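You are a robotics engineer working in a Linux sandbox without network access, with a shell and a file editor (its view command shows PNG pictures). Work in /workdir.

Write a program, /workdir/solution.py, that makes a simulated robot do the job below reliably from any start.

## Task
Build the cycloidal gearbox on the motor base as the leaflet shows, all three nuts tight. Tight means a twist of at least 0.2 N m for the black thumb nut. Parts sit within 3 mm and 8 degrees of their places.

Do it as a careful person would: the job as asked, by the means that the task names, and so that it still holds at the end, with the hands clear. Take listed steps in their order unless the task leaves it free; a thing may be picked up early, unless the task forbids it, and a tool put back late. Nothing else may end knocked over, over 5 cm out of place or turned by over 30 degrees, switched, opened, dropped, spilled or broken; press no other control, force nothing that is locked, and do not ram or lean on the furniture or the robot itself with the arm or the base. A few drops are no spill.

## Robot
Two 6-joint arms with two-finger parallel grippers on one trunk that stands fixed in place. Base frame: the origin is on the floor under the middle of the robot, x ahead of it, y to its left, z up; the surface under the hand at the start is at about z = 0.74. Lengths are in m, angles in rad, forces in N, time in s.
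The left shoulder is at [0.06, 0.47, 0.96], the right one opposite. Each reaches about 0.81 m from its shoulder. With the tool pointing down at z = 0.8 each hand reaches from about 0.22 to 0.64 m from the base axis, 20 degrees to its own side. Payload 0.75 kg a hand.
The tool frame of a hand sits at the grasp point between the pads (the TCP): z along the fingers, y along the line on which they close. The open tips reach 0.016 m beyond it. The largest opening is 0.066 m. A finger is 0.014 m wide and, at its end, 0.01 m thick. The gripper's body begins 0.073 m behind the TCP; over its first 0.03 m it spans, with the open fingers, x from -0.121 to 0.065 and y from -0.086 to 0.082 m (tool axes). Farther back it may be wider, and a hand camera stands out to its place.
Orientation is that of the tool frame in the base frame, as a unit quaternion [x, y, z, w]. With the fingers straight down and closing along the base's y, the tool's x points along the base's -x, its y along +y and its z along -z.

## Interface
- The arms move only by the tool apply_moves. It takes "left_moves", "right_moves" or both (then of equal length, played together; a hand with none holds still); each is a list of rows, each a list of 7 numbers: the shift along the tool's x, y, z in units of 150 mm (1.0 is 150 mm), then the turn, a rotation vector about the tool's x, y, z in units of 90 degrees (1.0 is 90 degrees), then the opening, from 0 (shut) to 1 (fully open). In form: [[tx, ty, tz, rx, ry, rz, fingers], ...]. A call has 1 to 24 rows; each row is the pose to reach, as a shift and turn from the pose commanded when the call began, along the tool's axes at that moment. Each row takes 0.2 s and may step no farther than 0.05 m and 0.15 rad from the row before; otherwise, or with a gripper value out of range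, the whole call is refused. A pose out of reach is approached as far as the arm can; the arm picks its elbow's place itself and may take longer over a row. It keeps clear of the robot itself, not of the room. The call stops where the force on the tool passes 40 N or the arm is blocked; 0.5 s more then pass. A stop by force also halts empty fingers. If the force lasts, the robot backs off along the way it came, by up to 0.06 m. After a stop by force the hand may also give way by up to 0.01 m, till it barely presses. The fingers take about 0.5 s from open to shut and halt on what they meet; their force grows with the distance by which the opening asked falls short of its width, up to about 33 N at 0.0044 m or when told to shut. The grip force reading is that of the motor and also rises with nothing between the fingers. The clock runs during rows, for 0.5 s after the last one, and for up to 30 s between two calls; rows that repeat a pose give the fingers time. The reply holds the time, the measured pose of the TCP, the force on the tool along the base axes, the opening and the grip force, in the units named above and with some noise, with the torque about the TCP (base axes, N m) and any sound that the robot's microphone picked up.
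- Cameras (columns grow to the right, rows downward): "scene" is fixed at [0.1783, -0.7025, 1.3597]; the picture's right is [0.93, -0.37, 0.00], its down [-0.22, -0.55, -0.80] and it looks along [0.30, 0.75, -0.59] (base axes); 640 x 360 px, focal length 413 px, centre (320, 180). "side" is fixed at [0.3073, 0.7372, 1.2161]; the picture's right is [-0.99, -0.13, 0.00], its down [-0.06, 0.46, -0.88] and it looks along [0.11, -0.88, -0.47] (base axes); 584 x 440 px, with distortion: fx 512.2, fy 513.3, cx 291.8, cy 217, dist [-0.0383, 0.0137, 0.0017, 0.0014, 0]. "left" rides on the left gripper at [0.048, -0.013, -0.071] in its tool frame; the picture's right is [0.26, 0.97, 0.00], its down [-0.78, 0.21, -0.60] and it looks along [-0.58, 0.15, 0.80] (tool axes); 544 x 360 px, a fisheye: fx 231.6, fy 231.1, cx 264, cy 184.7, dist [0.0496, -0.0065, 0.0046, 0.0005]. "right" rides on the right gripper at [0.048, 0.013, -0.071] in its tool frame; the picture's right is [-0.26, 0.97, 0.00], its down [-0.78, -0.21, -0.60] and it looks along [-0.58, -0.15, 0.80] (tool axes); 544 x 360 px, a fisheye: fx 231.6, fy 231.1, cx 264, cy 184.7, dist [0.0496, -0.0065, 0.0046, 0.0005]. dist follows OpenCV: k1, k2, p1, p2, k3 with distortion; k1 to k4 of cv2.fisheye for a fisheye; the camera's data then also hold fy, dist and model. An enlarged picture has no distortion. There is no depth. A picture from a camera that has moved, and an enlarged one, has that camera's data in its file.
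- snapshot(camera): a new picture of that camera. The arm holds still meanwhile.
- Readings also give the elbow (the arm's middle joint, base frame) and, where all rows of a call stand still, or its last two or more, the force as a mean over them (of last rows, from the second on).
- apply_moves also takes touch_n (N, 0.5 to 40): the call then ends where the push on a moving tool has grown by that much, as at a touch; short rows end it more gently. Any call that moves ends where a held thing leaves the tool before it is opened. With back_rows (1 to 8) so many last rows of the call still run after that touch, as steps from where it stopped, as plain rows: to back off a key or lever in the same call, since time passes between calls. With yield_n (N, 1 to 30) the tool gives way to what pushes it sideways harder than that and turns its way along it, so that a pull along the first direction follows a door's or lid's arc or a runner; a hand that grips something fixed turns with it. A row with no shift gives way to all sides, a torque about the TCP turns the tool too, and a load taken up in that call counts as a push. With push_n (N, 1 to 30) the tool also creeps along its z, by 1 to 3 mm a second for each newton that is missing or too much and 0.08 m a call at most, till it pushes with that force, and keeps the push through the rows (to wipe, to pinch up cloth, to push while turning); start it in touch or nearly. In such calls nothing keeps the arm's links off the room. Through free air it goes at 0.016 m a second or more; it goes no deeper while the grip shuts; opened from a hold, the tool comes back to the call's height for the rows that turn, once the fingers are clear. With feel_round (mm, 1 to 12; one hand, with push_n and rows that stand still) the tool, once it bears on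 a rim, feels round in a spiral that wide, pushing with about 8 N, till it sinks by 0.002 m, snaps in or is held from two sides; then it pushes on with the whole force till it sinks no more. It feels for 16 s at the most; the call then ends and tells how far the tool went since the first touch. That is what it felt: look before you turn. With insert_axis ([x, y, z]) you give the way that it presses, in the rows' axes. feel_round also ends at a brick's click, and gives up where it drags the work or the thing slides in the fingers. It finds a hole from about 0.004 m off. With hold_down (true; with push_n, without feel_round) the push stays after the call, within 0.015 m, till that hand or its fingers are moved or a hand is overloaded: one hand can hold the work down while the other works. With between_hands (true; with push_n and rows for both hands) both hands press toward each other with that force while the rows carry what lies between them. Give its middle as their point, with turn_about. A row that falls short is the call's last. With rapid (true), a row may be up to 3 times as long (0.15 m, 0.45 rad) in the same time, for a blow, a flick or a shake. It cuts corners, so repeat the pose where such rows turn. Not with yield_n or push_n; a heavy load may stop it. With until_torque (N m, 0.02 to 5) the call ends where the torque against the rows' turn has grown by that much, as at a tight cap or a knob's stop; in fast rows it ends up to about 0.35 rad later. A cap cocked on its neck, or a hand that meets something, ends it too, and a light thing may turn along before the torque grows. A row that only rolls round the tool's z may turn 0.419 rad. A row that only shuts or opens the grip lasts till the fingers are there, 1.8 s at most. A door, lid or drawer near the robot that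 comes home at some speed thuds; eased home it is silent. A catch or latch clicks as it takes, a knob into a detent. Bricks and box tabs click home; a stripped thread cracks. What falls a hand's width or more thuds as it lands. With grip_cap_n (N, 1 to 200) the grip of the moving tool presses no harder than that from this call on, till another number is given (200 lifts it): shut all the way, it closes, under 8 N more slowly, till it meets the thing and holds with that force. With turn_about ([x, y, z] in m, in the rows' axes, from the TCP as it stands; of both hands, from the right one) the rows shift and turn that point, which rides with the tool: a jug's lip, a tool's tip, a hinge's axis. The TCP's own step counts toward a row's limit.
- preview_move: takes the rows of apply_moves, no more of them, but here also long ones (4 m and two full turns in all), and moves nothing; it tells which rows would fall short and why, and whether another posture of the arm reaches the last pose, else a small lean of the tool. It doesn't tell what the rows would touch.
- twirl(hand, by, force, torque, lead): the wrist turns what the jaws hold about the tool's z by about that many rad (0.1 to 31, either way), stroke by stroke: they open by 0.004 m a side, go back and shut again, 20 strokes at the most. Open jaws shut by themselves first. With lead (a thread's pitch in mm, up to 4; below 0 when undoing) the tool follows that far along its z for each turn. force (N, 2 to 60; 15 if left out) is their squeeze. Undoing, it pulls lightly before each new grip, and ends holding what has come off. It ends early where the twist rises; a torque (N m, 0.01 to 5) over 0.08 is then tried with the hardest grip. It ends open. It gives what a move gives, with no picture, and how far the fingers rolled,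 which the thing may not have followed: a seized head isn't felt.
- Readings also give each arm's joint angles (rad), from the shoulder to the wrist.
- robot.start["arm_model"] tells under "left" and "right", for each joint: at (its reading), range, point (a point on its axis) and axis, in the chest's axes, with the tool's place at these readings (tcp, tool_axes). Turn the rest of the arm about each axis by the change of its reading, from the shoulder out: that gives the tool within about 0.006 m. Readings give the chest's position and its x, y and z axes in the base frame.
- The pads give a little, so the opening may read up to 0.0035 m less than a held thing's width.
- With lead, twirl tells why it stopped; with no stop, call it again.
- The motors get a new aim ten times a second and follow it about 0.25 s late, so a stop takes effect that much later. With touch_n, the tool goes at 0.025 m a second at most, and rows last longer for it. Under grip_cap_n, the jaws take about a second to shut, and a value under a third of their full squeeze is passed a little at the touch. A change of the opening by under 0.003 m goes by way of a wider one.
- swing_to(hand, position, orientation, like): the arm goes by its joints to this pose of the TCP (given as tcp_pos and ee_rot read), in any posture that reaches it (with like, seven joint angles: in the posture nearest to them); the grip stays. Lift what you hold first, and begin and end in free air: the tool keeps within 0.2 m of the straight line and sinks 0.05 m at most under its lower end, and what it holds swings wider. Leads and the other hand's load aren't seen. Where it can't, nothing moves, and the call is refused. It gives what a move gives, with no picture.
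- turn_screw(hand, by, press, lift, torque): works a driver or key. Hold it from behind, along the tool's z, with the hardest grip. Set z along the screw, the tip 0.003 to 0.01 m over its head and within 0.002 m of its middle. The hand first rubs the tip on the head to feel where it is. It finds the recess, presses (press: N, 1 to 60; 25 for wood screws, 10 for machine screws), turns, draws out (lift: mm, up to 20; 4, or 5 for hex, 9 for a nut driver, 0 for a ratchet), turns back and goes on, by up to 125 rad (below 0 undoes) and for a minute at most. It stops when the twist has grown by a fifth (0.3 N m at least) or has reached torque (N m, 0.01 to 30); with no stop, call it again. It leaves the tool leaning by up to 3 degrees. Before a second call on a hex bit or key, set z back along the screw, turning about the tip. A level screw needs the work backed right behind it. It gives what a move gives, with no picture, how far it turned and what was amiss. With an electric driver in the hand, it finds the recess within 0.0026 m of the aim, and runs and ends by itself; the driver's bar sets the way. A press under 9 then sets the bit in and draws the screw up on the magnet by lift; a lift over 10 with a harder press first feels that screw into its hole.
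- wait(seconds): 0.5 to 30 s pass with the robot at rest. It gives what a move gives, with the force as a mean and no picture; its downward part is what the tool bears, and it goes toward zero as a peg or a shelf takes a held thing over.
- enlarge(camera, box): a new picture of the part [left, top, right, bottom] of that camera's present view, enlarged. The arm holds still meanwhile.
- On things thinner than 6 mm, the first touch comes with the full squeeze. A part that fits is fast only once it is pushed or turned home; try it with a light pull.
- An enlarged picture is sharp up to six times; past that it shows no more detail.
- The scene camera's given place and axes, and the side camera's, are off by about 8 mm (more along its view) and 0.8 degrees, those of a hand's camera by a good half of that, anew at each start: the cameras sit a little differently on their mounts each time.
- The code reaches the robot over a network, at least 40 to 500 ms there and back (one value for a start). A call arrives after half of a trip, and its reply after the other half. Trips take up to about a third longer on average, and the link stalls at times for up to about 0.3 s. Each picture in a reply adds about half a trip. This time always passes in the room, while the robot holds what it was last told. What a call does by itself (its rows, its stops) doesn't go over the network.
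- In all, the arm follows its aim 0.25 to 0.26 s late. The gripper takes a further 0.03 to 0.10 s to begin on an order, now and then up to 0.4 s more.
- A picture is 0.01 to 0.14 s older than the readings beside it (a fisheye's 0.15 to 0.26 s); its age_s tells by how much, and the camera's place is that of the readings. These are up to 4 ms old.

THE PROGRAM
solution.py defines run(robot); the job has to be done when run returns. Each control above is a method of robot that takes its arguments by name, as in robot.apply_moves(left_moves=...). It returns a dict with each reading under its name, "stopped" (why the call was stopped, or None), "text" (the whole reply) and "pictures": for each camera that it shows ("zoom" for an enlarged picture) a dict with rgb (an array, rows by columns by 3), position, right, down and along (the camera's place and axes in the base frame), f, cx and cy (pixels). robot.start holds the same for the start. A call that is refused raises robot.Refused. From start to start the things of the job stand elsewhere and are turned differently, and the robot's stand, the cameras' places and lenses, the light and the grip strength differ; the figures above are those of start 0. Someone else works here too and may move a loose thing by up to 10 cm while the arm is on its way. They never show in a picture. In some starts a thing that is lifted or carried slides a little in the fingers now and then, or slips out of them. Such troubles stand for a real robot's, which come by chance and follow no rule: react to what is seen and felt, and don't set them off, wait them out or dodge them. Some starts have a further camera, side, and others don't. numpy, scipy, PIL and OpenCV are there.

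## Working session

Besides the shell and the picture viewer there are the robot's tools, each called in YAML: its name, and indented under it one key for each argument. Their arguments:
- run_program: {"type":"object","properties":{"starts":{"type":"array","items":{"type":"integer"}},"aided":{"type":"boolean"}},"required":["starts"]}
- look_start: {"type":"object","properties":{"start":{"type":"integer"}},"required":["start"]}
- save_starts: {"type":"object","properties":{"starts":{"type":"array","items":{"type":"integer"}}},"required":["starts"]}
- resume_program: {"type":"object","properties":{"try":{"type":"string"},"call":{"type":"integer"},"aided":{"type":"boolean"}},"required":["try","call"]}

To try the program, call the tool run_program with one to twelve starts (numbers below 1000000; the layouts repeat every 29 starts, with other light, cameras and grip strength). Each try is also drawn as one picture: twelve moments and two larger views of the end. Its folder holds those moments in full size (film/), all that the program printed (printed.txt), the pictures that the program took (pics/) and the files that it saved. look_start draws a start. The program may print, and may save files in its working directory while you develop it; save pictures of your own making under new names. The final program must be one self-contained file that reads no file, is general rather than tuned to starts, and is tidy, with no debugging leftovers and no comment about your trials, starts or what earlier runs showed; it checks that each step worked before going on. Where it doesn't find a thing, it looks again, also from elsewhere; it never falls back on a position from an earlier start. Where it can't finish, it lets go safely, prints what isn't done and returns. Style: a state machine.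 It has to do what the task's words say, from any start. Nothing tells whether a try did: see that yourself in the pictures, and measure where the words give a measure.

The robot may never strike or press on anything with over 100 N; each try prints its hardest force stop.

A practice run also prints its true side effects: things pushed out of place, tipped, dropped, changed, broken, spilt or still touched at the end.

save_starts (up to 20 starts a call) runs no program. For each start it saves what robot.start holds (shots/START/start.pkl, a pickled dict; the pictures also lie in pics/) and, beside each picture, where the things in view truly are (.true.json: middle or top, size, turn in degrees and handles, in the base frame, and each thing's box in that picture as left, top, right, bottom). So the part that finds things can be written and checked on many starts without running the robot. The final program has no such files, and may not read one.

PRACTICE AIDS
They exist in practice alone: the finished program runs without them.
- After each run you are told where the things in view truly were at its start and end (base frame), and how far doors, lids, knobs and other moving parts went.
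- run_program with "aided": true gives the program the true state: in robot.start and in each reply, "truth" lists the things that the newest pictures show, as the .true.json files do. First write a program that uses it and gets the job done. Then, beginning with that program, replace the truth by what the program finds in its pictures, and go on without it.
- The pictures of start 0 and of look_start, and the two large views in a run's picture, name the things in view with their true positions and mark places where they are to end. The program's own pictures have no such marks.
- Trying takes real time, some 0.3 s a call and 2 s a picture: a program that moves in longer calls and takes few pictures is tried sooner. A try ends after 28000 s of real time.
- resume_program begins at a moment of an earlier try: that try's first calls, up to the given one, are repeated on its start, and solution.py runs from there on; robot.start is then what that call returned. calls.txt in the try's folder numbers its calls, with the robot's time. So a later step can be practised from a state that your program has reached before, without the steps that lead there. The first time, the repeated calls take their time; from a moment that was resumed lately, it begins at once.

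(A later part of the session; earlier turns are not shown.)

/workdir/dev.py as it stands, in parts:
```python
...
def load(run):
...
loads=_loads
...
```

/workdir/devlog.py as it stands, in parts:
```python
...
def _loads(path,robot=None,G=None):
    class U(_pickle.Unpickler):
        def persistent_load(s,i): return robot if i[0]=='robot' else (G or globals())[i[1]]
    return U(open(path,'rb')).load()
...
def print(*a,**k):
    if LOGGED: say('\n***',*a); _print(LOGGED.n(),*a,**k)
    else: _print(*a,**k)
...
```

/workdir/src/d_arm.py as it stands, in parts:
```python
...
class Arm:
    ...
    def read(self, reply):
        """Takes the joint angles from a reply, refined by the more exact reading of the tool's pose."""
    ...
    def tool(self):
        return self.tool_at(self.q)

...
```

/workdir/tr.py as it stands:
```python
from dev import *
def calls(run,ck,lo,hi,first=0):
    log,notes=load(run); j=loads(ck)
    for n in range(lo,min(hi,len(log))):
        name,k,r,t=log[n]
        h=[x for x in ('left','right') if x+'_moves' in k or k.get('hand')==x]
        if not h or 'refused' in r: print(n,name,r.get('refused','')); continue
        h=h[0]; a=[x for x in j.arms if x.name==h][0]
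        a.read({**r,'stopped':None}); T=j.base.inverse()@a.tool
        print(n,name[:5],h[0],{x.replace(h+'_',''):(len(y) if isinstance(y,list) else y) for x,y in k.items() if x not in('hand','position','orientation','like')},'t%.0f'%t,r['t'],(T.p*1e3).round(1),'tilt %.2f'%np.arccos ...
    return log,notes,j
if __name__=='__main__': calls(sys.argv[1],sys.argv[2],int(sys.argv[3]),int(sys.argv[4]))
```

run_program:
  starts: [2,3,19,0]
  aided: true

```text
start 2: the program ran to its end; ended at 492 s after 341 calls; force stops 0; side effects: none; picture: runs/037_start2/film.png
truly, at the start (base frame, m): brass cam middle [0.29, -0.073, 0.751], turned 2.0 degrees; steel roller middle [0.563, 0.045, 0.758], turned -54.0 degrees; steel roller middle [0.445, 0.192, 0.758], turned 160.0 degrees; steel roller middle [0.354, -0.099, 0.758], turned -62.0 degrees; steel roller middle [0.442, -0.214, 0.758], turned -56.0 degrees; steel roller middle [0.518, 0.142, 0.758], turned -152.0 degrees; steel roller middle [0.404, 0.184, 0.758], turned -136.0 degrees; steel roller middle [0.455, 0.123, 0.758], turned 133.0 degrees; green lobed disc middle [0.442, 0.277, 0.751], turned -116.0 degrees; purple output flange middle [0.638, 0.107, 0.768], turned -82.0 degrees; clear cover middle [0.574, -0.16, 0.75], turned 18.0 degrees; black thumb nut middle [0.396, -0.162, 0.748], turned 53.0 degrees; black thumb nut middle [0.624, -0.054, 0.748], turned 171.0 degrees; black thumb nut middle [0.293, 0.032, 0.748], turned -11.0 degrees; roller holder middle [0.34, 0.22, 0.749], turned -90.0 degrees; motor base middle [0.455, 0.03, 0.795], turned -90.0 degrees
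truly, at the end (base frame, m): brass cam middle [0.29, -0.073, 0.751], turned 2.0 degrees; steel roller middle [0.563, 0.045, 0.758], turned -54.0 degrees; steel roller middle [0.445, 0.192, 0.758], turned 160.0 degrees; steel roller middle [0.354, -0.099, 0.758], turned -62.0 degrees; steel roller middle [0.442, -0.214, 0.758], turned -56.0 degrees; steel roller middle [0.518, 0.142, 0.758], turned -152.0 degrees; steel roller middle [0.404, 0.184, 0.758], turned -136.0 degrees; steel roller middle [0.455, 0.123, 0.758], turned 133.0 degrees; green lobed disc middle [0.442, 0.277, 0.751], turned -116.0 degrees; purple output flange middle [0.638, 0.107, 0.768], turned -82.0 degrees; clear cover middle [0.448, 0.05, 0.842], turned 34.0 degrees; black thumb nut middle [0.396, -0.162, 0.748], turned 53.0 degrees; black thumb nut middle [0.624, -0.054, 0.748], turned 171.0 degrees; black thumb nut middle [0.423, 0.087, 0.846], turned -2.0 degrees; motor base middle [0.455, 0.038, 0.795], turned -86.0 degrees; roller holder middle [0.34, 0.22, 0.749], turned -90.0 degrees
341 Setback: the base is not where it was seen
341 calls 341 real 1061 s

start 3: the program ran to its end; ended at 661 s after 424 calls; force stops 0; side effects: none; picture: runs/037_start3/film.png
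truly, at the start (base frame, m): brass cam middle [0.403, -0.237, 0.751], turned 160.0 degrees; steel roller middle [0.364, 0.032, 0.758], turned 139.0 degrees; steel roller middle [0.424, 0.168, 0.758], turned 12.0 degrees; steel roller middle [0.452, 0.088, 0.758], turned 79.0 degrees; steel roller middle [0.444, -0.163, 0.758], turned -82.0 degrees; steel roller middle [0.404, -0.123, 0.758], turned 2.0 degrees; steel roller middle [0.317, -0.119, 0.758], turned -3.0 degrees; steel roller middle [0.287, 0.174, 0.758], turned 101.0 degrees; green lobed disc middle [0.477, 0.286, 0.751], turned -12.0 degrees; purple output flange middle [0.576, 0.062, 0.768], turned -41.0 degrees; clear cover middle [0.682, -0.217, 0.75], turned -162.0 degrees; black thumb nut middle [0.57, -0.127, 0.748], turned -32.0 degrees; black thumb nut middle [0.349, -0.051, 0.748], turned 74.0 degrees; black thumb nut middle [0.523, -0.18, 0.748], turned -4.0 degrees; roller holder middle [0.34, 0.17, 0.749], turned -90.0 degrees; motor base middle [0.455, -0.02, 0.795], turned -90.0 degrees
truly, at the end (base frame, m): brass cam middle [0.403, -0.237, 0.751], turned 160.0 degrees; steel roller middle [0.364, 0.032, 0.758], turned 139.0 degrees; steel roller middle [0.424, 0.168, 0.758], turned 12.0 degrees; steel roller middle [0.452, 0.088, 0.758], turned 79.0 degrees; steel roller middle [0.444, -0.163, 0.758], turned -82.0 degrees; steel roller middle [0.404, -0.123, 0.758], turned 2.0 degrees; steel roller middle [0.317, -0.119, 0.758], turned -3.0 degrees; steel roller middle [0.287, 0.174, 0.758], turned 101.0 degrees; green lobed disc middle [0.477, 0.286, 0.751], turned -12.0 degrees; purple output flange middle [0.576, 0.062, 0.768], turned -41.0 degrees; clear cover middle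 [0.464, -0.03, 0.842], turned -94.0 degrees; black thumb nut middle [0.57, -0.127, 0.748], turned -32.0 degrees; black thumb nut middle [0.349, -0.051, 0.748], turned 74.0 degrees; black thumb nut middle [0.418, -0.077, 0.846], turned -17.0 degrees; motor base middle [0.451, -0.029, 0.795], turned -94.0 degrees; roller holder middle [0.34, 0.17, 0.749], turned -90.0 degrees
424 calls 424 real 1374 s

start 19: the program ran to its end; ended at 754 s after 524 calls; force stops 0; side effects: none; picture: runs/037_start19/film.png
truly, at the start (base frame, m): brass cam middle [0.327, 0.202, 0.751], turned -63.0 degrees; steel roller middle [0.31, 0.136, 0.758], turned 164.0 degrees; steel roller middle [0.396, 0.232, 0.758], turned -102.0 degrees; steel roller middle [0.368, -0.069, 0.758], turned 67.0 degrees; steel roller middle [0.629, -0.102, 0.758], turned -2.0 degrees; steel roller middle [0.449, 0.228, 0.758], turned -42.0 degrees; steel roller middle [0.64, 0.152, 0.758], turned 156.0 degrees; steel roller middle [0.51, 0.22, 0.758], turned 158.0 degrees; green lobed disc middle [0.701, 0.146, 0.751], turned 48.0 degrees; purple output flange middle [0.496, 0.138, 0.768], turned -85.0 degrees; clear cover middle [0.7, -0.299, 0.75], turned -170.0 degrees; black thumb nut middle [0.538, -0.184, 0.748], turned 105.0 degrees; black thumb nut middle [0.319, 0.012, 0.748], turned -34.0 degrees; black thumb nut middle [0.365, -0.29, 0.748], turned 58.0 degrees; roller holder middle [0.39, 0.12, 0.749], turned -90.0 degrees; orange fingertip middle [0.485, 0.32, 0.753], turned -90.0 degrees
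truly, at the end (base frame, m): brass cam middle [0.327, 0.202, 0.751], turned -63.0 degrees; steel roller middle [0.31, 0.136, 0.758], turned 164.0 degrees; steel roller middle [0.396, 0.232, 0.758], turned -102.0 degrees; steel roller middle [0.368, -0.069, 0.758], turned 67.0 degrees; steel roller middle [0.629, -0.102, 0.758], turned -2.0 degrees; steel roller middle [0.449, 0.228, 0.758], turned -42.0 degrees; steel roller middle [0.64, 0.152, 0.758], turned 156.0 degrees; steel roller middle [0.51, 0.22, 0.758], turned 158.0 degrees; green lobed disc middle [0.701, 0.146, 0.751], turned 48.0 degrees; purple output flange middle [0.496, 0.138, 0.768], turned -85.0 degrees; clear cover middle [0.507, -0.057, 0.842], turned -83.0 degrees; black thumb nut middle [0.538, -0.184, 0.748], turned 105.0 degrees; black thumb nut middle [0.458, -0.013, 0.846], turned -59.0 degrees; black thumb nut middle [0.334, -0.358, 0.748], turned 58.0 degrees; motor base middle [0.493, -0.059, 0.795], turned -83.0 degrees; roller holder middle [0.39, 0.12, 0.749], turned -90.0 degrees
92 Setback: the nut is not where it was seen
524 calls 524 real 1587 s

start 0: the program ran to its end; ended at 574 s after 413 calls; force stops 0; side effects: none; picture: runs/037_start0/film.png
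truly, at the start (base frame, m): brass cam middle [0.54, 0.023, 0.751], turned -177.0 degrees; steel roller middle [0.558, 0.071, 0.758], turned 154.0 degrees; steel roller middle [0.594, -0.047, 0.758], turned -143.0 degrees; steel roller middle [0.372, 0.137, 0.758], turned 85.0 degrees; steel roller middle [0.263, 0.263, 0.758], turned 33.0 degrees; steel roller middle [0.471, 0.227, 0.758], turned -117.0 degrees; steel roller middle [0.456, 0.162, 0.758], turned 78.0 degrees; steel roller middle [0.307, -0.178, 0.758], turned 161.0 degrees; green lobed disc middle [0.571, 0.144, 0.751], turned 97.0 degrees; purple output flange middle [0.585, 0.218, 0.768], turned 169.0 degrees; clear cover middle [0.553, -0.266, 0.75], turned -169.0 degrees; black thumb nut middle [0.274, -0.278, 0.748], turned -58.0 degrees; black thumb nut middle [0.232, -0.179, 0.748], turned 15.0 degrees; black thumb nut middle [0.407, -0.147, 0.748], turned 166.0 degrees; roller holder middle [0.29, 0.17, 0.749], turned -90.0 degrees; motor base middle [0.405, -0.02, 0.795], turned -90.0 degrees
truly, at the end (base frame, m): brass cam middle [0.54, 0.023, 0.751], turned -177.0 degrees; steel roller middle [0.558, 0.071, 0.758], turned 154.0 degrees; steel roller middle [0.594, -0.047, 0.758], turned -143.0 degrees; steel roller middle [0.372, 0.137, 0.758], turned 85.0 degrees; steel roller middle [0.263, 0.263, 0.758], turned 33.0 degrees; steel roller middle [0.471, 0.227, 0.758], turned -117.0 degrees; steel roller middle [0.456, 0.162, 0.758], turned 78.0 degrees; steel roller middle [0.307, -0.178, 0.758], turned 161.0 degrees; green lobed disc middle [0.571, 0.144, 0.751], turned 97.0 degrees; purple output flange middle [0.585, 0.218, 0.768], turned 169.0 degrees; clear cover middle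 [0.411, -0.038, 0.842], turned -101.0 degrees; black thumb nut middle [0.36, -0.079, 0.846], turned -87.0 degrees; black thumb nut middle [0.232, -0.179, 0.748], turned 15.0 degrees; black thumb nut middle [0.407, -0.147, 0.748], turned 166.0 degrees; motor base middle [0.398, -0.035, 0.795], turned -101.0 degrees; roller holder middle [0.29, 0.17, 0.749], turned -90.0 degrees
413 calls 413 real 1268 s
```

```bash
cd /workdir; sed -i "s/def persistent_load(s,i): return robot if i\[0\]=='robot' else (G or globals())\[i\[1\]\]/def persistent_load(s,i): return robot if i[0]=='robot' else (G or globals()).get(i[1],Job)/" devlog.py; for s in 2 3 19 0; do echo "=== $s"; sed -n '/SCREW/,$p' runs/037_start$s/trace.txt | sed -E 's/go \([^)]*\) //g; s/base 0\.[0-9]+\/[0-9]+ \([^)]*\) //g; s/seated 0\.[0-9]+ \([^)]*\) //g; s/w[0-9]+\.[0-9] //g; s/\.0 / /g' | grep -v '^ *$' | cut -c1-500; done
```

```text
=== 2
SCREW 107 (0.1,-0.6,0.6) T0.01/0.01 (-0.0,-0.5,0.5) T0.04/0.04 (-0.0,-1.2,0.5) T0.04/0.04 (0.4,-0.8,0.6) T0.00/-0.00 (0.3,-0.5,0.6) T0.03/0.03 (1.0,-0.7,1.1) T0.02/0.02 (0.4,-0.6,0.6) T0.01/0.01 
after long -94 (35.0) t 541 
F 22.5 RAMP -0.422 0.12 -13 | -0.391 0.08 -11 | -0.356 0.06 -9 | -0.316 0.06 -7 | -0.287 0.09 -6 | -0.245 0.09 -4 | -0.215 0.09 -2 | -0.180 0.14 -1 | -0.152 0.18 0 | -0.112 0.14 1 | -0.073 0.17 3 | -0.045 0.14 5 | -0.007 0.20 6 | 0.030 0.21 8 | 0.058 0.24 9 | 0.092 0.19 10 | 0.126 0.24 11 | 0.164 0.23 12 | 0.194 0.24 12 | 0.240 0.16 12 | 0.272 0.17 12 | 0.314 0.10 12 | 
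 L -13 from -13 [([0.449, 0.043], 29.0)] 
TEST normal {} T0.22 past 17 real 21 L 9 L -17 from -12 [([0.449, 0.043], 29.0)] 
TEST quick {} T0.13 past 19 real 13 L 19 L 4 L -22 from -12 [([0.449, 0.043], 29.0)] 
TEST deep {'dz': -0.002} T0.17 past 17 real 17 L 9 L -17 from -12 [([0.449, 0.043], 29.0)] 
TEST high {'dz': 0.005} T0.14 past 16 real 18 L 9 L -18 from -12 [([0.449, 0.043], 29.0)] 
TEST back {'dx': -0.0035} T0.27 past 20 real 20 L 20 L 6 L -20 from -13 [([0.449, 0.043], 29.0)] 
 TROUBLE front stopped in row 9 (left hand): the held thing left the tool; the commanded pose is now the measured one 
*** Setback: the base is not where it was seen 
*** calls 341 real 1061 s 
=== 3
SCREW 109 (1.7,0.3,-0.2) T-0.04/-0.04 (0.8,-0.2,-1.0) T-0.01/-0.01 (1.2,0.2,-0.5) T-0.04/-0.04 (1.9,1.2,-0.5) T-0.01/-0.01 (1.3,0.9,-1.5) T-0.01/-0.01 (1.1,0.9,-1.1) T0.00/0.00 (1.1,0.1,-1.5) T0.03/0.03 
after long -106 (33.7) t 562 
F 20.9 RAMP -0.433 0.09 -11 | -0.394 0.12 -9 | -0.364 0.12 -8 | -0.324 0.09 -5 | -0.295 0.05 -4 | -0.255 0.11 -1 | -0.225 0.10 0 | -0.188 0.15 2 | -0.152 0.13 4 | -0.124 0.18 6 | -0.091 0.13 7 | -0.054 0.19 8 | -0.022 0.18 9 | 0.010 0.21 11 | 0.047 0.21 12 | 0.084 0.24 13 | 0.117 0.24 15 | 0.154 0.22 15 | 0.192 0.22 15 | 0.225 0.14 15 | 0.260 0.22 16 | 0.299 0.15 16 | 
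 L 13 L -11 from -11 [([0.468, -0.02], -90.0)] 
TEST normal {} T0.10 past 16 real 17 L 13 L -13 from -13 [([0.468, -0.02], -90.0)] 
TEST quick {} T0.21 past 18 real 15 L 17 L 7 L -19 from -13 [([0.468, -0.02], -90.0)] 
TEST deep {'dz': -0.002} T0.25 past 21 real 21 L 20 L 19 L 18 L 18 L 8 L -19 from -12 [([0.467, -0.021], -90.0)] 
TEST high {'dz': 0.005} T0.05 past 14 real 19 L -11 from -11 [([0.467, -0.021], -90.0)] 
TEST back {'dx': -0.0035} T0.10 past 16 real 17 L -9 from -9 [([0.467, -0.021], -90.0)] 
 TROUBLE front stopped in row 7 (right hand): the held thing left the tool; the commanded pose is now the measured one L -23 from -13 [([0.464, -0.029], -94.0)] 
TEST tilt {'tilt': 0.35} T0.14 past 17 real 20 L 9 L -17 from -13 [([0.464, -0.029], -94.0)] 
TEST snap {} T0.22 past 18 real 11 L 17 L 3 L -23 from -12 [([0.464, -0.03], -94.0)] 
TEST slow {} T0.18 past 17 real 42 
TEST slow {} T0.17 past 20 real 51 [([0.464, -0.03], -94.0)] 
*** calls 424 real 1374 s 
=== 19
SCREW 146 (-0.8,-1.2,-3.3) T0.00/-0.02 (-1.8,-0.3,-0.5) T0.02/0.01 (-0.6,-1.2,-1.9) T0.00/-0.01 (-1.9,0.1,-1.0) T0.02/0.01 (-3.0,-0.4,-3.8) T0.08/0.08 (-0.5,-0.7,-0.2) T0.11/0.12 (-0.6,-0.8,0.1) T0.04/0.05 
after long -115 (33.0) t 654 
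F 25.2 RAMP -0.541 0.13 -13 | -0.499 0.06 -11 | -0.469 0.06 -10 | -0.428 0.14 -8 | -0.384 0.16 -7 | -0.354 0.11 -5 | -0.314 0.12 -3 | -0.278 0.09 -2 | -0.239 0.10 0 | -0.202 0.15 1 | -0.161 0.16 3 | -0.127 0.18 4 | -0.084 0.18 5 | -0.045 0.18 7 | -0.010 0.17 8 | 0.024 0.18 9 | 0.067 0.21 11 | 0.100 0.22 12 | 0.139 0.22 13 | 0.183 0.23 14 | 0.220 0.23 14 | 0.258 0.21 14 | 
 L 4 L -21 from -12 [([0.517, -0.068], -89.0)] 
TEST normal {} T0.21 past 16 real 20 L 5 L -21 from -12 [([0.517, -0.067], -90.0)] 
TEST quick {} T0.15 past 14 real 18 L 4 L -22 from -12 [([0.516, -0.067], -90.0)] 
TEST deep {'dz': -0.002} T0.23 past 32 real 19 L 31 L 31 L 31 L 30 L 29 L 29 L 28 L 27 L 26 L 26 L 22 L 22 L 21 L 2 L -24 from -13 [([0.514, -0.065], -88.0)] 
TEST high {'dz': 0.005} T0.18 past 15 real 19 L 5 L -21 from -12 [([0.515, -0.064], -89.0)] 
TEST back {'dx': -0.0035} T0.19 past 16 real 13 L 15 L -2 L -28 from -14 [([0.514, -0.063], -89.0)] 
 TROUBLE front stopped in row 9 (right hand): the held thing left the tool; the commanded pose is now the measured one L -16 from -12 [([0.508, -0.059], -83.0)] 
TEST tilt {'tilt': 0.35} T0.25 past 20 real 19 L 19 L 6 L -19 from -12 [([0.507, -0.058], -82.0)] 
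TEST snap {} T0.16 past 16 real 17 L -8 L -34 from -12 [([0.507, -0.057], -82.0)] 
TEST slow {} T0.11 past 17 real 47 
TEST slow {} T0.20 past 21 real 39 [([0.507, -0.057], -83.0)] 
*** calls 524 real 1587 s 
=== 0
SCREW 108 (1.9,0.5,0.2) T0.08/0.08 (0.8,0.2,0.2) T0.03/0.03 (0.9,0.4,0.4) T0.05/0.05 (0.7,0.6,0.4) T0.04/0.04 (1.0,0.3,0.5) T0.05/0.05 (1.3,1.5,1.4) T0.04/0.04 (0.9,1.1,0.7) T0.01/0.01 
after long -119 (33.5) t 549 
F 33.2 RAMP -0.518 0.03 -12 | -0.487 0.06 -10 | -0.445 0.03 -8 | -0.417 0.12 -6 | -0.379 0.08 -4 | -0.344 0.07 -2 | -0.314 0.09 0 | -0.279 0.14 2 | -0.244 0.12 4 | -0.209 0.15 6 | -0.176 0.15 8 | -0.140 0.18 10 | -0.107 0.25 11 | -0.071 0.22 13 | -0.041 0.24 14 | 0.003 0.16 14 | 0.039 0.17 14 | 0.066 0.18 14 | 0.107 0.06 14 | 0.144 0.18 14 | 0.175 0.17 15 | 0.205 0.23 15 | 
 L -3 L -30 from -12 [([0.419, -0.021], -90.0)] 
TEST normal {} T-0.17 past 27 real 17 L 15 L -12 from -12 [([0.415, -0.028], -97.0)] 
TEST quick {} T0.18 past 26 real 14 L 14 L -13 from -13 [([0.415, -0.028], -97.0)] 
TEST deep {'dz': -0.002} T0.27 past 24 real 16 L 11 L -15 from -12 [([0.415, -0.029], -96.0)] 
TEST high {'dz': 0.005} T0.31 past 24 real 17 L 13 L -14 from -14 [([0.415, -0.029], -96.0)] 
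TEST back {'dx': -0.0035} T0.32 past 24 real 18 L 12 L -14 from -14 [([0.415, -0.029], -96.0)] 
TEST front {'dx': 0.008} T0.02 past 22 real 15 L 5 L -21 from -9 [([0.412, -0.036], -101.0)] 
TEST tilt {'tilt': 0.35} T0.36 past 24 real 18 L 6 L -20 from -12 [([0.412, -0.037], -102.0)] 
TEST snap {} T0.28 past 26 real 11 L 8 L -18 from -10 [([0.411, -0.037], -101.0)] 
TEST slow {} T0.30 past 26 real 50 
TEST slow {} T0.18 past 29 real 35 [([0.411, -0.038], -101.0)] 
*** calls 413 real 1268 s 
```

```bash
cd /workdir && cat > q3.py <<'E'
from tr import *
import re
for s in (19,3,2,0):
    d=f'runs/037_start{s}'; log,notes=load(d); ck=sorted(glob.glob(d+'/ck_*.pkl'),key=lambda f:int(re.findall(r'\d+',f)[-1]))
    ck=[c for c in ck if hasattr(loads(c),'centre')][0]; j=loads(ck); a=j.arm; h=a.name; print('==',s,h,j.tilt,ck)
    for n,(name,k,r,t) in enumerate(log):
        if n>int(re.findall(r'\d+',ck)[-1]) and len(k.get(h+'_moves',[]))==11 and k[h+'_moves'][0][6]==0 and k[h+'_moves'][-1][5]>0.5:
            for m in (n-2,n-1,n):
                r=log[m][2]; a.read({**r,'stopped':None}); print(m,'z %.1f'%((a.tool.p-j.base.p)[2]*1e3),'w%.1f'%(a.width*1e3),r[h+'_gripper_force'],r[h+'_contact_force'],r[h+'_ft_torque'][2],end=' | ')
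            print()
E
python3 q3.py;  python3 tr.py runs/036_start3 runs/036_start3/ck_247.pkl 256 268
```

```text
== 19 right 0.1799999999999998 runs/037_start19/ck_242.pkl
== 3 right 0.0 runs/037_start3/ck_199.pkl
== 2 left 0.0 runs/037_start2/ck_197.pkl
== 0 right 0.0 runs/037_start0/ck_204.pkl
256 apply r {'moves': 17} t798 503.8 [57.2  4.9 73.6] tilt 0.39 [0.79 0.84 0.91 0.   0.96 0.07] w0.0 [-10.3, -13.6, 4.2] [0.08, -0.15, 0.04] 
257 apply r {'moves': 7} t801 505.9 [ 47.2  -8.8 103.4] tilt 0.38 [0.79 0.75 0.98 0.01 1.   0.05] w0.0 [11.9, 13.4, -0.1] [0.04, -0.11, -0.02] 
258 enlarge 
259 apply r {'moves': 13} t806 509.9 [55.7 -3.  69.9] tilt 0.26 [0.78 0.94 0.7  0.02 1.2  0.05] w34.9 [9.0, 8.1, 1.6] [-0.11, 0.22, 0.02] 
260 apply r {'moves': 5} t807 511.6 [ 53.5  -7.2 152.8] tilt 0.27 [0.78 0.92 0.46 0.02 1.45 0.05] w34.9 [-13.0, -12.5, -3.5] [0.13, -0.1, 0.02] 
261 swing r {} t809 512.7 [ 50.4 -10.7 160.5] tilt 0.25 [0.78 0.95 0.37 0.02 1.53 0.05] w34.9 [-10.3, -11.4, -2.8] [0.17, -0.11, 0.02] 
262 apply r {'moves': 8} t811 515.0 [56.3 -2.6 75. ] tilt 0.27 [0.78 0.94 0.69 0.02 1.21 0.04] w34.9 [7.1, 7.7, 2.2] [-0.12, 0.21, 0.02] 
263 apply r {'moves': 5} t812 516.8 [ 52.3  -6.6 151.5] tilt 0.26 [0.78 0.94 0.43 0.02 1.47 0.04] w34.9 [-12.1, -11.6, -2.8] [0.08, -0.11, 0.01] 
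264 swing r {} t813 517.8 [ 47.8 -10.8 146.7] tilt 0.23 [0.78 0.95 0.42 0.02 1.51 0.04] w34.9 [9.8, 10.7, 1.8] [-0.14, 0.2, 0.0] 
265 wait 
266 apply r {'moves': 1} t815 520.0 [ 45.4 -13.8 173.6] tilt 0.24 [0.78 0.97 0.29 0.02 1.61 0.04] w34.9 [-7.1, -6.5, -1.0] [0.12, -0.13, 0.02] 
267 swing r {} t816 521.1 [ 40.3 -19.1 165.1] tilt 0.19 [0.78 0.95 0.35 0.02 1.61 0.04] w34.9 [10.4, 10.5, 2.2] [-0.06, 0.16, -0.01] 
```

```bash
cd /workdir && sed -i "s/len(k.get(h+'_moves',\[\]))==11 and k\[h+'_moves'\]\[0\]\[6\]==0 and k\[h+'_moves'\]\[-1\]\[5\]>0.5/len(k.get(h+'_moves',[]))>=9 and k[h+'_moves'][0][6]==0 and k[h+'_moves'][-1][5]>0.5/" q3.py && python3 q3.py; grep -n "" runs/037_start19/trace.txt | grep -B1 -A1 deep | cut -c1-600
```

```text
== 19 right 0.1799999999999998 runs/037_start19/ck_242.pkl
261 z 59.0 w34.8 0.1 [-10.4, -9.0, -2.1] -0.02 | 262 z 58.7 w24.6 25.3 [11.0, 13.6, 7.4] 0.05 | 263 z 58.6 w25.0 25.3 [-13.7, -17.3, 0.5] 0.21 | 
309 z 52.6 w34.9 0.2 [5.5, 4.6, 0.4] 0.04 | 310 z 50.7 w24.6 25.3 [-4.6, -3.3, 0.4] 0.02 | 311 z 53.9 w24.5 24.8 [-14.2, -17.0, -5.5] 0.23 | 
379 z 62.0 w35.4 0.8 [-13.9, -12.2, -1.2] -0.02 | 380 z 63.6 w24.8 24.7 [5.7, 8.4, 5.0] 0.09 | 381 z 62.9 w24.9 24.4 [-14.6, -16.5, -1.0] 0.18 | 
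403 z 52.2 w34.8 0.0 [-7.1, -5.7, -2.9] -0.06 | 404 z 52.1 w24.9 24.5 [-1.8, -2.7, 0.5] 0.0 | 405 z 53.6 w24.9 24.8 [-16.5, -17.4, -0.5] 0.19 | 
429 z 57.4 w34.9 0.0 [-10.4, -9.8, -1.4] -0.01 | 430 z 57.2 w24.6 25.1 [-7.5, -7.4, 0.6] -0.03 | 431 z 61.3 w0.3 19.8 [6.1, 7.1, 1.6] -0.01 | 
456 z 55.3 w34.8 0.0 [-1.9, -1.6, -0.4] 0.05 | 457 z 55.0 w25.0 24.8 [-5.8, -3.6, -0.3] -0.13 | 458 z 56.2 w24.8 25.1 [-8.6, -11.6, -1.0] 0.25 | 
== 3 right 0.0 runs/037_start3/ck_199.pkl
213 z 52.3 w34.5 0.1 [4.1, 3.3, -0.3] 0.02 | 214 z 52.3 w25.2 21.1 [-3.0, -2.2, -0.4] -0.03 | 215 z 52.6 w25.2 21.3 [-3.4, -3.2, -0.3] 0.1 | 
258 z 54.7 w35.0 0.3 [-7.6, -7.5, -1.6] -0.02 | 259 z 55.7 w25.1 21.0 [-0.3, 0.2, 0.7] -0.03 | 260 z 54.4 w24.5 20.6 [-1.4, -5.7, 0.3] 0.25 | 
295 z 58.0 w35.4 0.1 [3.4, 4.4, 0.7] 0.01 | 296 z 58.0 w25.1 21.3 [1.6, 3.3, 0.1] -0.04 | 297 z 58.7 w25.1 20.9 [-1.3, -0.5, -0.4] 0.05 | 
312 z 54.0 w34.5 0.1 [-7.3, -7.0, -2.3] 0.0 | 313 z 54.2 w25.3 20.6 [0.6, 0.8, 0.8] 0.0 | 314 z 54.3 w25.3 21.1 [-0.6, -1.8, -1.3] 0.1 | 
329 z 55.4 w35.1 0.1 [-6.3, -8.3, -1.8] -0.02 | 330 z 55.6 w23.7 20.9 [-5.6, -5.4, 0.4] 0.0 | 331 z 59.4 w0.1 16.0 [-0.2, 0.2, -0.7] -0.02 | 
356 z 52.7 w35.0 0.0 [-2.3, -2.3, -1.0] -0.06 | 357 z 52.9 w24.9 21.0 [-4.0, -2.1, -0.2] -0.05 | 358 z 54.0 w25.2 21.2 [-6.8, -10.8, -0.2] 0.14 | 
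== 2 left 0.0 runs/037_start2/ck_197.pkl
209 z 52.9 w35.0 0.0 [-3.3, 1.9, 0.2] -0.02 | 210 z 52.8 w24.8 23.0 [8.5, -8.5, 3.4] 0.02 | 211 z 53.2 w25.1 23.1 [0.9, -1.7, 0.2] 0.22 | 
259 z 52.6 w34.9 0.1 [1.9, -2.3, -0.1] 0.05 | 260 z 52.7 w25.1 22.9 [1.9, -4.1, 0.3] -0.04 | 261 z 53.0 w25.0 22.8 [-5.3, 4.6, -0.4] 0.17 | 
283 z 58.1 w34.9 0.0 [0.2, 0.0, -0.8] -0.04 | 284 z 58.1 w24.9 23.0 [1.3, -1.3, -0.1] -0.02 | 285 z 58.3 w25.0 22.8 [-4.7, 5.8, -0.6] 0.14 | 
307 z 50.6 w34.7 0.1 [2.4, -1.9, -0.8] 0.03 | 308 z 50.7 w25.1 23.1 [3.3, -2.7, -0.3] 0.0 | 309 z 50.7 w25.2 22.9 [-4.8, 5.1, -0.7] 0.27 | 
333 z 53.6 w35.1 0.1 [1.7, -3.0, -1.4] -0.01 | 334 z 53.6 w24.5 23.4 [2.4, -3.6, 0.4] 0.0 | 335 z 57.4 w0.0 18.2 [3.3, -0.6, -0.9] 0.01 | 
== 0 right 0.0 runs/037_start0/ck_204.pkl
223 z 54.2 w34.7 0.0 [-4.9, -5.1, -0.2] -0.04 | 224 z 54.3 w24.4 32.2 [-9.6, -11.0, 0.3] 0.0 | 225 z 54.5 w21.9 32.6 [9.1, 9.1, 1.9] -0.17 | 
261 z 54.1 w34.4 0.1 [-1.4, -0.8, -1.2] -0.01 | 262 z 53.4 w24.5 33.0 [1.6, 4.1, 1.0] -0.03 | 263 z 53.9 w24.5 32.9 [-3.9, -2.9, -0.5] 0.27 | 
285 z 61.7 w34.6 0.0 [-2.5, -2.4, -2.0] 0.0 | 286 z 61.3 w24.2 32.9 [3.1, 6.3, 1.4] 0.03 | 287 z 61.2 w24.2 32.7 [-2.6, -1.4, 0.2] 0.31 | 
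304 z 55.7 w34.4 0.0 [-1.2, -1.8, -1.8] -0.03 | 305 z 56.0 w24.5 33.1 [0.3, 2.6, 0.7] -0.02 | 306 z 56.0 w24.3 33.1 [2.7, 3.8, -1.0] 0.32 | 
323 z 53.8 w34.5 0.1 [-3.7, -5.7, -2.8] 0.03 | 324 z 53.9 w24.3 33.4 [-1.4, -1.3, -0.3] -0.05 | 325 z 55.5 w0.0 25.8 [3.0, 2.2, -3.1] 0.02 | 
347 z 53.8 w34.7 0.0 [2.7, 2.1, 1.0] 0.05 | 348 z 53.5 w24.2 32.6 [0.2, -0.2, -0.2] -0.08 | 349 z 54.6 w24.6 32.7 [-5.4, -9.8, -5.7] 0.36 | 
30: w34.9 go (-1.0,-0.3,-2.5) w24.6 
31:TEST deep {'dz': -0.002} T0.23 past 32.0 real 19 w34.7 go (-0.1,0.5,-0.5) base 0.53/910 (-0.3,0.4,0.4) seated 0.86 (-0.3,-0.2,0.5,-0.0) go (-1.7,-1.0,-2.1) w24.7 L 31.0 L 31.0 L 31.0 w34.7 go (-0.6,-0.2,-1.2) w24.5 L 30.0 L 29.0 L 29.0 w34.9 go (0.1,0.2,-2.3) w24.7 L 28.0 L 27.0 L 26.0 w34.9 go (-0.5,-1.3,-2.7) w24.8 L 26.0 L 22.0 L 22.0 w34.7 go (-0.9,-0.5,-3.2) w24.8 L 21.0 L 2.0 L -24.0 w34.5 go (-0.9,-0.6,-2.4) w24.7 from -13.0 [([0.514, -0.065], -88.0)] 
32: w35.1 go (-0.5,-0.1,-2.5) w24.8 
```

```bash
cd /workdir && ls && wc -l src/* && cat build.sh && cat src/a_core.py
```

```text
D5.pkl
P9.pkl
__pycache__
b1.py
build.sh
cal0.pkl
cal8.pkl
dev.py
devlog.py
fit0.py
fr.pkl
fr.py
g1.py
g2.py
g3.py
g4.py
g5.py
g6.py
g7.py
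h1.py
h2.py
h3.py
h4.py
h5.py
h6.py
h7.py
h8.py
h9.py
k1.py
k2.py
k3.py
kin.py
lay.py
m1.py
m2.py
m3.py
m4.py
m5.py
m6.py
m6lib.py
m7.py
m8.py
m9.py
mont.py
n1.py
old
pics
ps5.pkl
q1.py
q2.py
q3.py
runs
shots
solution.py
src
start0
t2.py
t3.py
tr.py
vis0.py
x1.py
x2.py
x3.py
x3a.py
xlib2.py
y1.py
y2.py
z0.py
z1.py
z2.py
  147 src/a_core.py
  258 src/b_vision.py
  188 src/c_shapes.py
  281 src/d_arm.py
  140 src/e_find.py
  173 src/f_plan.py
  431 src/g_job.py
 1618 total
#!/bin/bash
cd /workdir; cat src/[a-h]_*.py devlog.py $1 > solution.py; python3 -m py_compile solution.py
import itertools

import cv2
import numpy as np
from scipy.optimize import least_squares, linear_sum_assignment, minimize
from scipy.spatial import ConvexHull
from scipy.spatial.transform import Rotation

MM = 0.001
UP = np.array([0.0, 0.0, 1.0])
TABLE = 0.74


# ---------------------------------------------------------------- rigid motions

def turn(vector):
    return cv2.Rodrigues(np.asarray(vector, float))[0]


def turn_of(matrix):
    return Rotation.from_matrix(matrix).as_rotvec()


def rot_y(angle):
    c, s = np.cos(angle), np.sin(angle)
    return np.array([[c, 0, s], [0, 1, 0], [-s, 0, c]])


def rot_z(angle):
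    c, s = np.cos(angle), np.sin(angle)
    return np.array([[c, -s, 0], [s, c, 0], [0, 0, 1]])


def polar(radius, angle):
    return np.stack([radius * np.cos(angle), radius * np.sin(angle)], -1)


def wrap(angle, period=2 * np.pi):
    return (angle + period / 2) % period - period / 2


def length(vectors):
    return np.linalg.norm(vectors, axis=-1)


class Pose:
    """A place p and axes R. a @ b chains two poses, a(points) maps points."""

    def __init__(self, p=(0, 0, 0), R=np.eye(3)):
        self.p, self.R = np.array(p, float), R

    def __matmul__(self, other):
        return Pose(self(other.p), self.R @ other.R)

    def __call__(self, points):
        return np.asarray(points) @ self.R.T + self.p

    def inverse(self):
        return Pose(-self.p @ self.R, self.R.T)

    def shifted(self, shift):
        return Pose(self.p + shift, self.R)

    def nudged(self, step):
        """Shifted by step[:3] and turned about its own origin by step[3:], in the outer axes."""
        return Pose(self.p + step[:3], turn(step[3:]) @ self.R)

    def minus(self, other):
        return np.r_[self.p - other.p, turn_of(self.R @ other.R.T)]

    @property
    def yaw(self):
        return np.arctan2(self.R[1, 0] - self.R[0, 1], self.R[0, 0] + self.R[1, 1])

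    @property
    def lean(self):
        return np.arccos(np.clip(self.R[2, 2], -1, 1))


# ---------------------------------------------------------------- kinematics

SIDES = {"left": 1, "right": -1}
UPPER_ARM, FOREARM, HAND = np.array([0.05955, 0, 0.3]), 0.3, 0.1998
ELBOW_BEND = np.arctan2(UPPER_ARM[0], UPPER_ARM[2])
POINTING_DOWN = np.diag([-1.0, 1.0, -1.0])


def chain(shoulder, q):
    """Tool pose, a point on each joint's axis, and the axes."""
    waist = rot_z(q[0])
    upper = waist @ rot_y(q[1])
    fore = upper @ rot_y(q[2])
    rolled = fore @ rot_z(q[3])
    hand = rolled @ rot_y(q[4]) @ rot_z(q[5])
    elbow = shoulder + upper @ UPPER_ARM
    wrist = elbow + fore[:, 2] * FOREARM
    points = np.array([shoulder, shoulder, elbow, wrist, wrist, wrist])
    axes = np.array([UP, upper[:, 1], upper[:, 1], fore[:, 2], rolled[:, 1], hand[:, 2]])
    return Pose(wrist + hand[:, 2] * HAND, hand), points, axes


def jacobian(shoulder, q):
    tool, points, axes = chain(shoulder, q)
    return np.vstack([np.cross(axes, tool.p - points).T, axes.T])


def solve_joints(shoulder, tool):
    """The elbow-up joint angles for a tool pose, or None where it is out of reach."""
    wrist = tool.p - tool.R[:, 2] * HAND - shoulder
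    upper = length(UPPER_ARM)
    cosine = (wrist @ wrist - upper ** 2 - FOREARM ** 2) / (2 * upper * FOREARM)
    if abs(cosine) > 1:
        return None
    bend = np.arccos(cosine)
    waist = np.arctan2(wrist[1], wrist[0])
    lift = (np.arctan2(length(wrist[:2]), wrist[2]) - ELBOW_BEND
            - np.arctan2(FOREARM * np.sin(bend), upper + FOREARM * cosine))
    elbow = bend + ELBOW_BEND
    m = (rot_z(waist) @ rot_y(lift + elbow)).T @ tool.R
    return np.array([waist, lift, elbow, np.arctan2(m[1, 2], m[0, 2]),
                     np.arccos(np.clip(m[2, 2], -1, 1)), np.arctan2(m[2, 1], -m[2, 0])])


def gravity_torques(q):
    """Rough torque of the links' weight at each joint."""
    tool, points, axes = chain(np.zeros(3), q)
    links = ((8, points[2] / 2, 2), (9, (points[2] + points[3]) / 2, 3), (9, points[3] + 0.09 * tool.R[:, 2], 6))
    torques = np.zeros(6)
    for weight, centre, joints in links:
        arm = centre - points[:joints]
        torques[:joints] += weight * (arm[:, 0] * axes[:joints, 1] - arm[:, 1] * axes[:joints, 0])
    return torques


def leaning(heading, tilt, spin=0.0):
    """Tool axes with the fingers tilted from straight down toward a heading."""
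    return rot_z(heading) @ rot_y(-tilt) @ POINTING_DOWN @ rot_z(spin)


def camera_mount(side):
    along = np.array([-0.5772, 0.1532 * side, 0.8021])
    along /= length(along)
    right = np.array([0.2558 * side, 0.9667, 0.0])
    right -= along * (along @ right)
    right /= length(right)
    return Pose([0.0481, -0.01275 * side, -0.0709], np.array([right, np.cross(along, right), along]).T)
```

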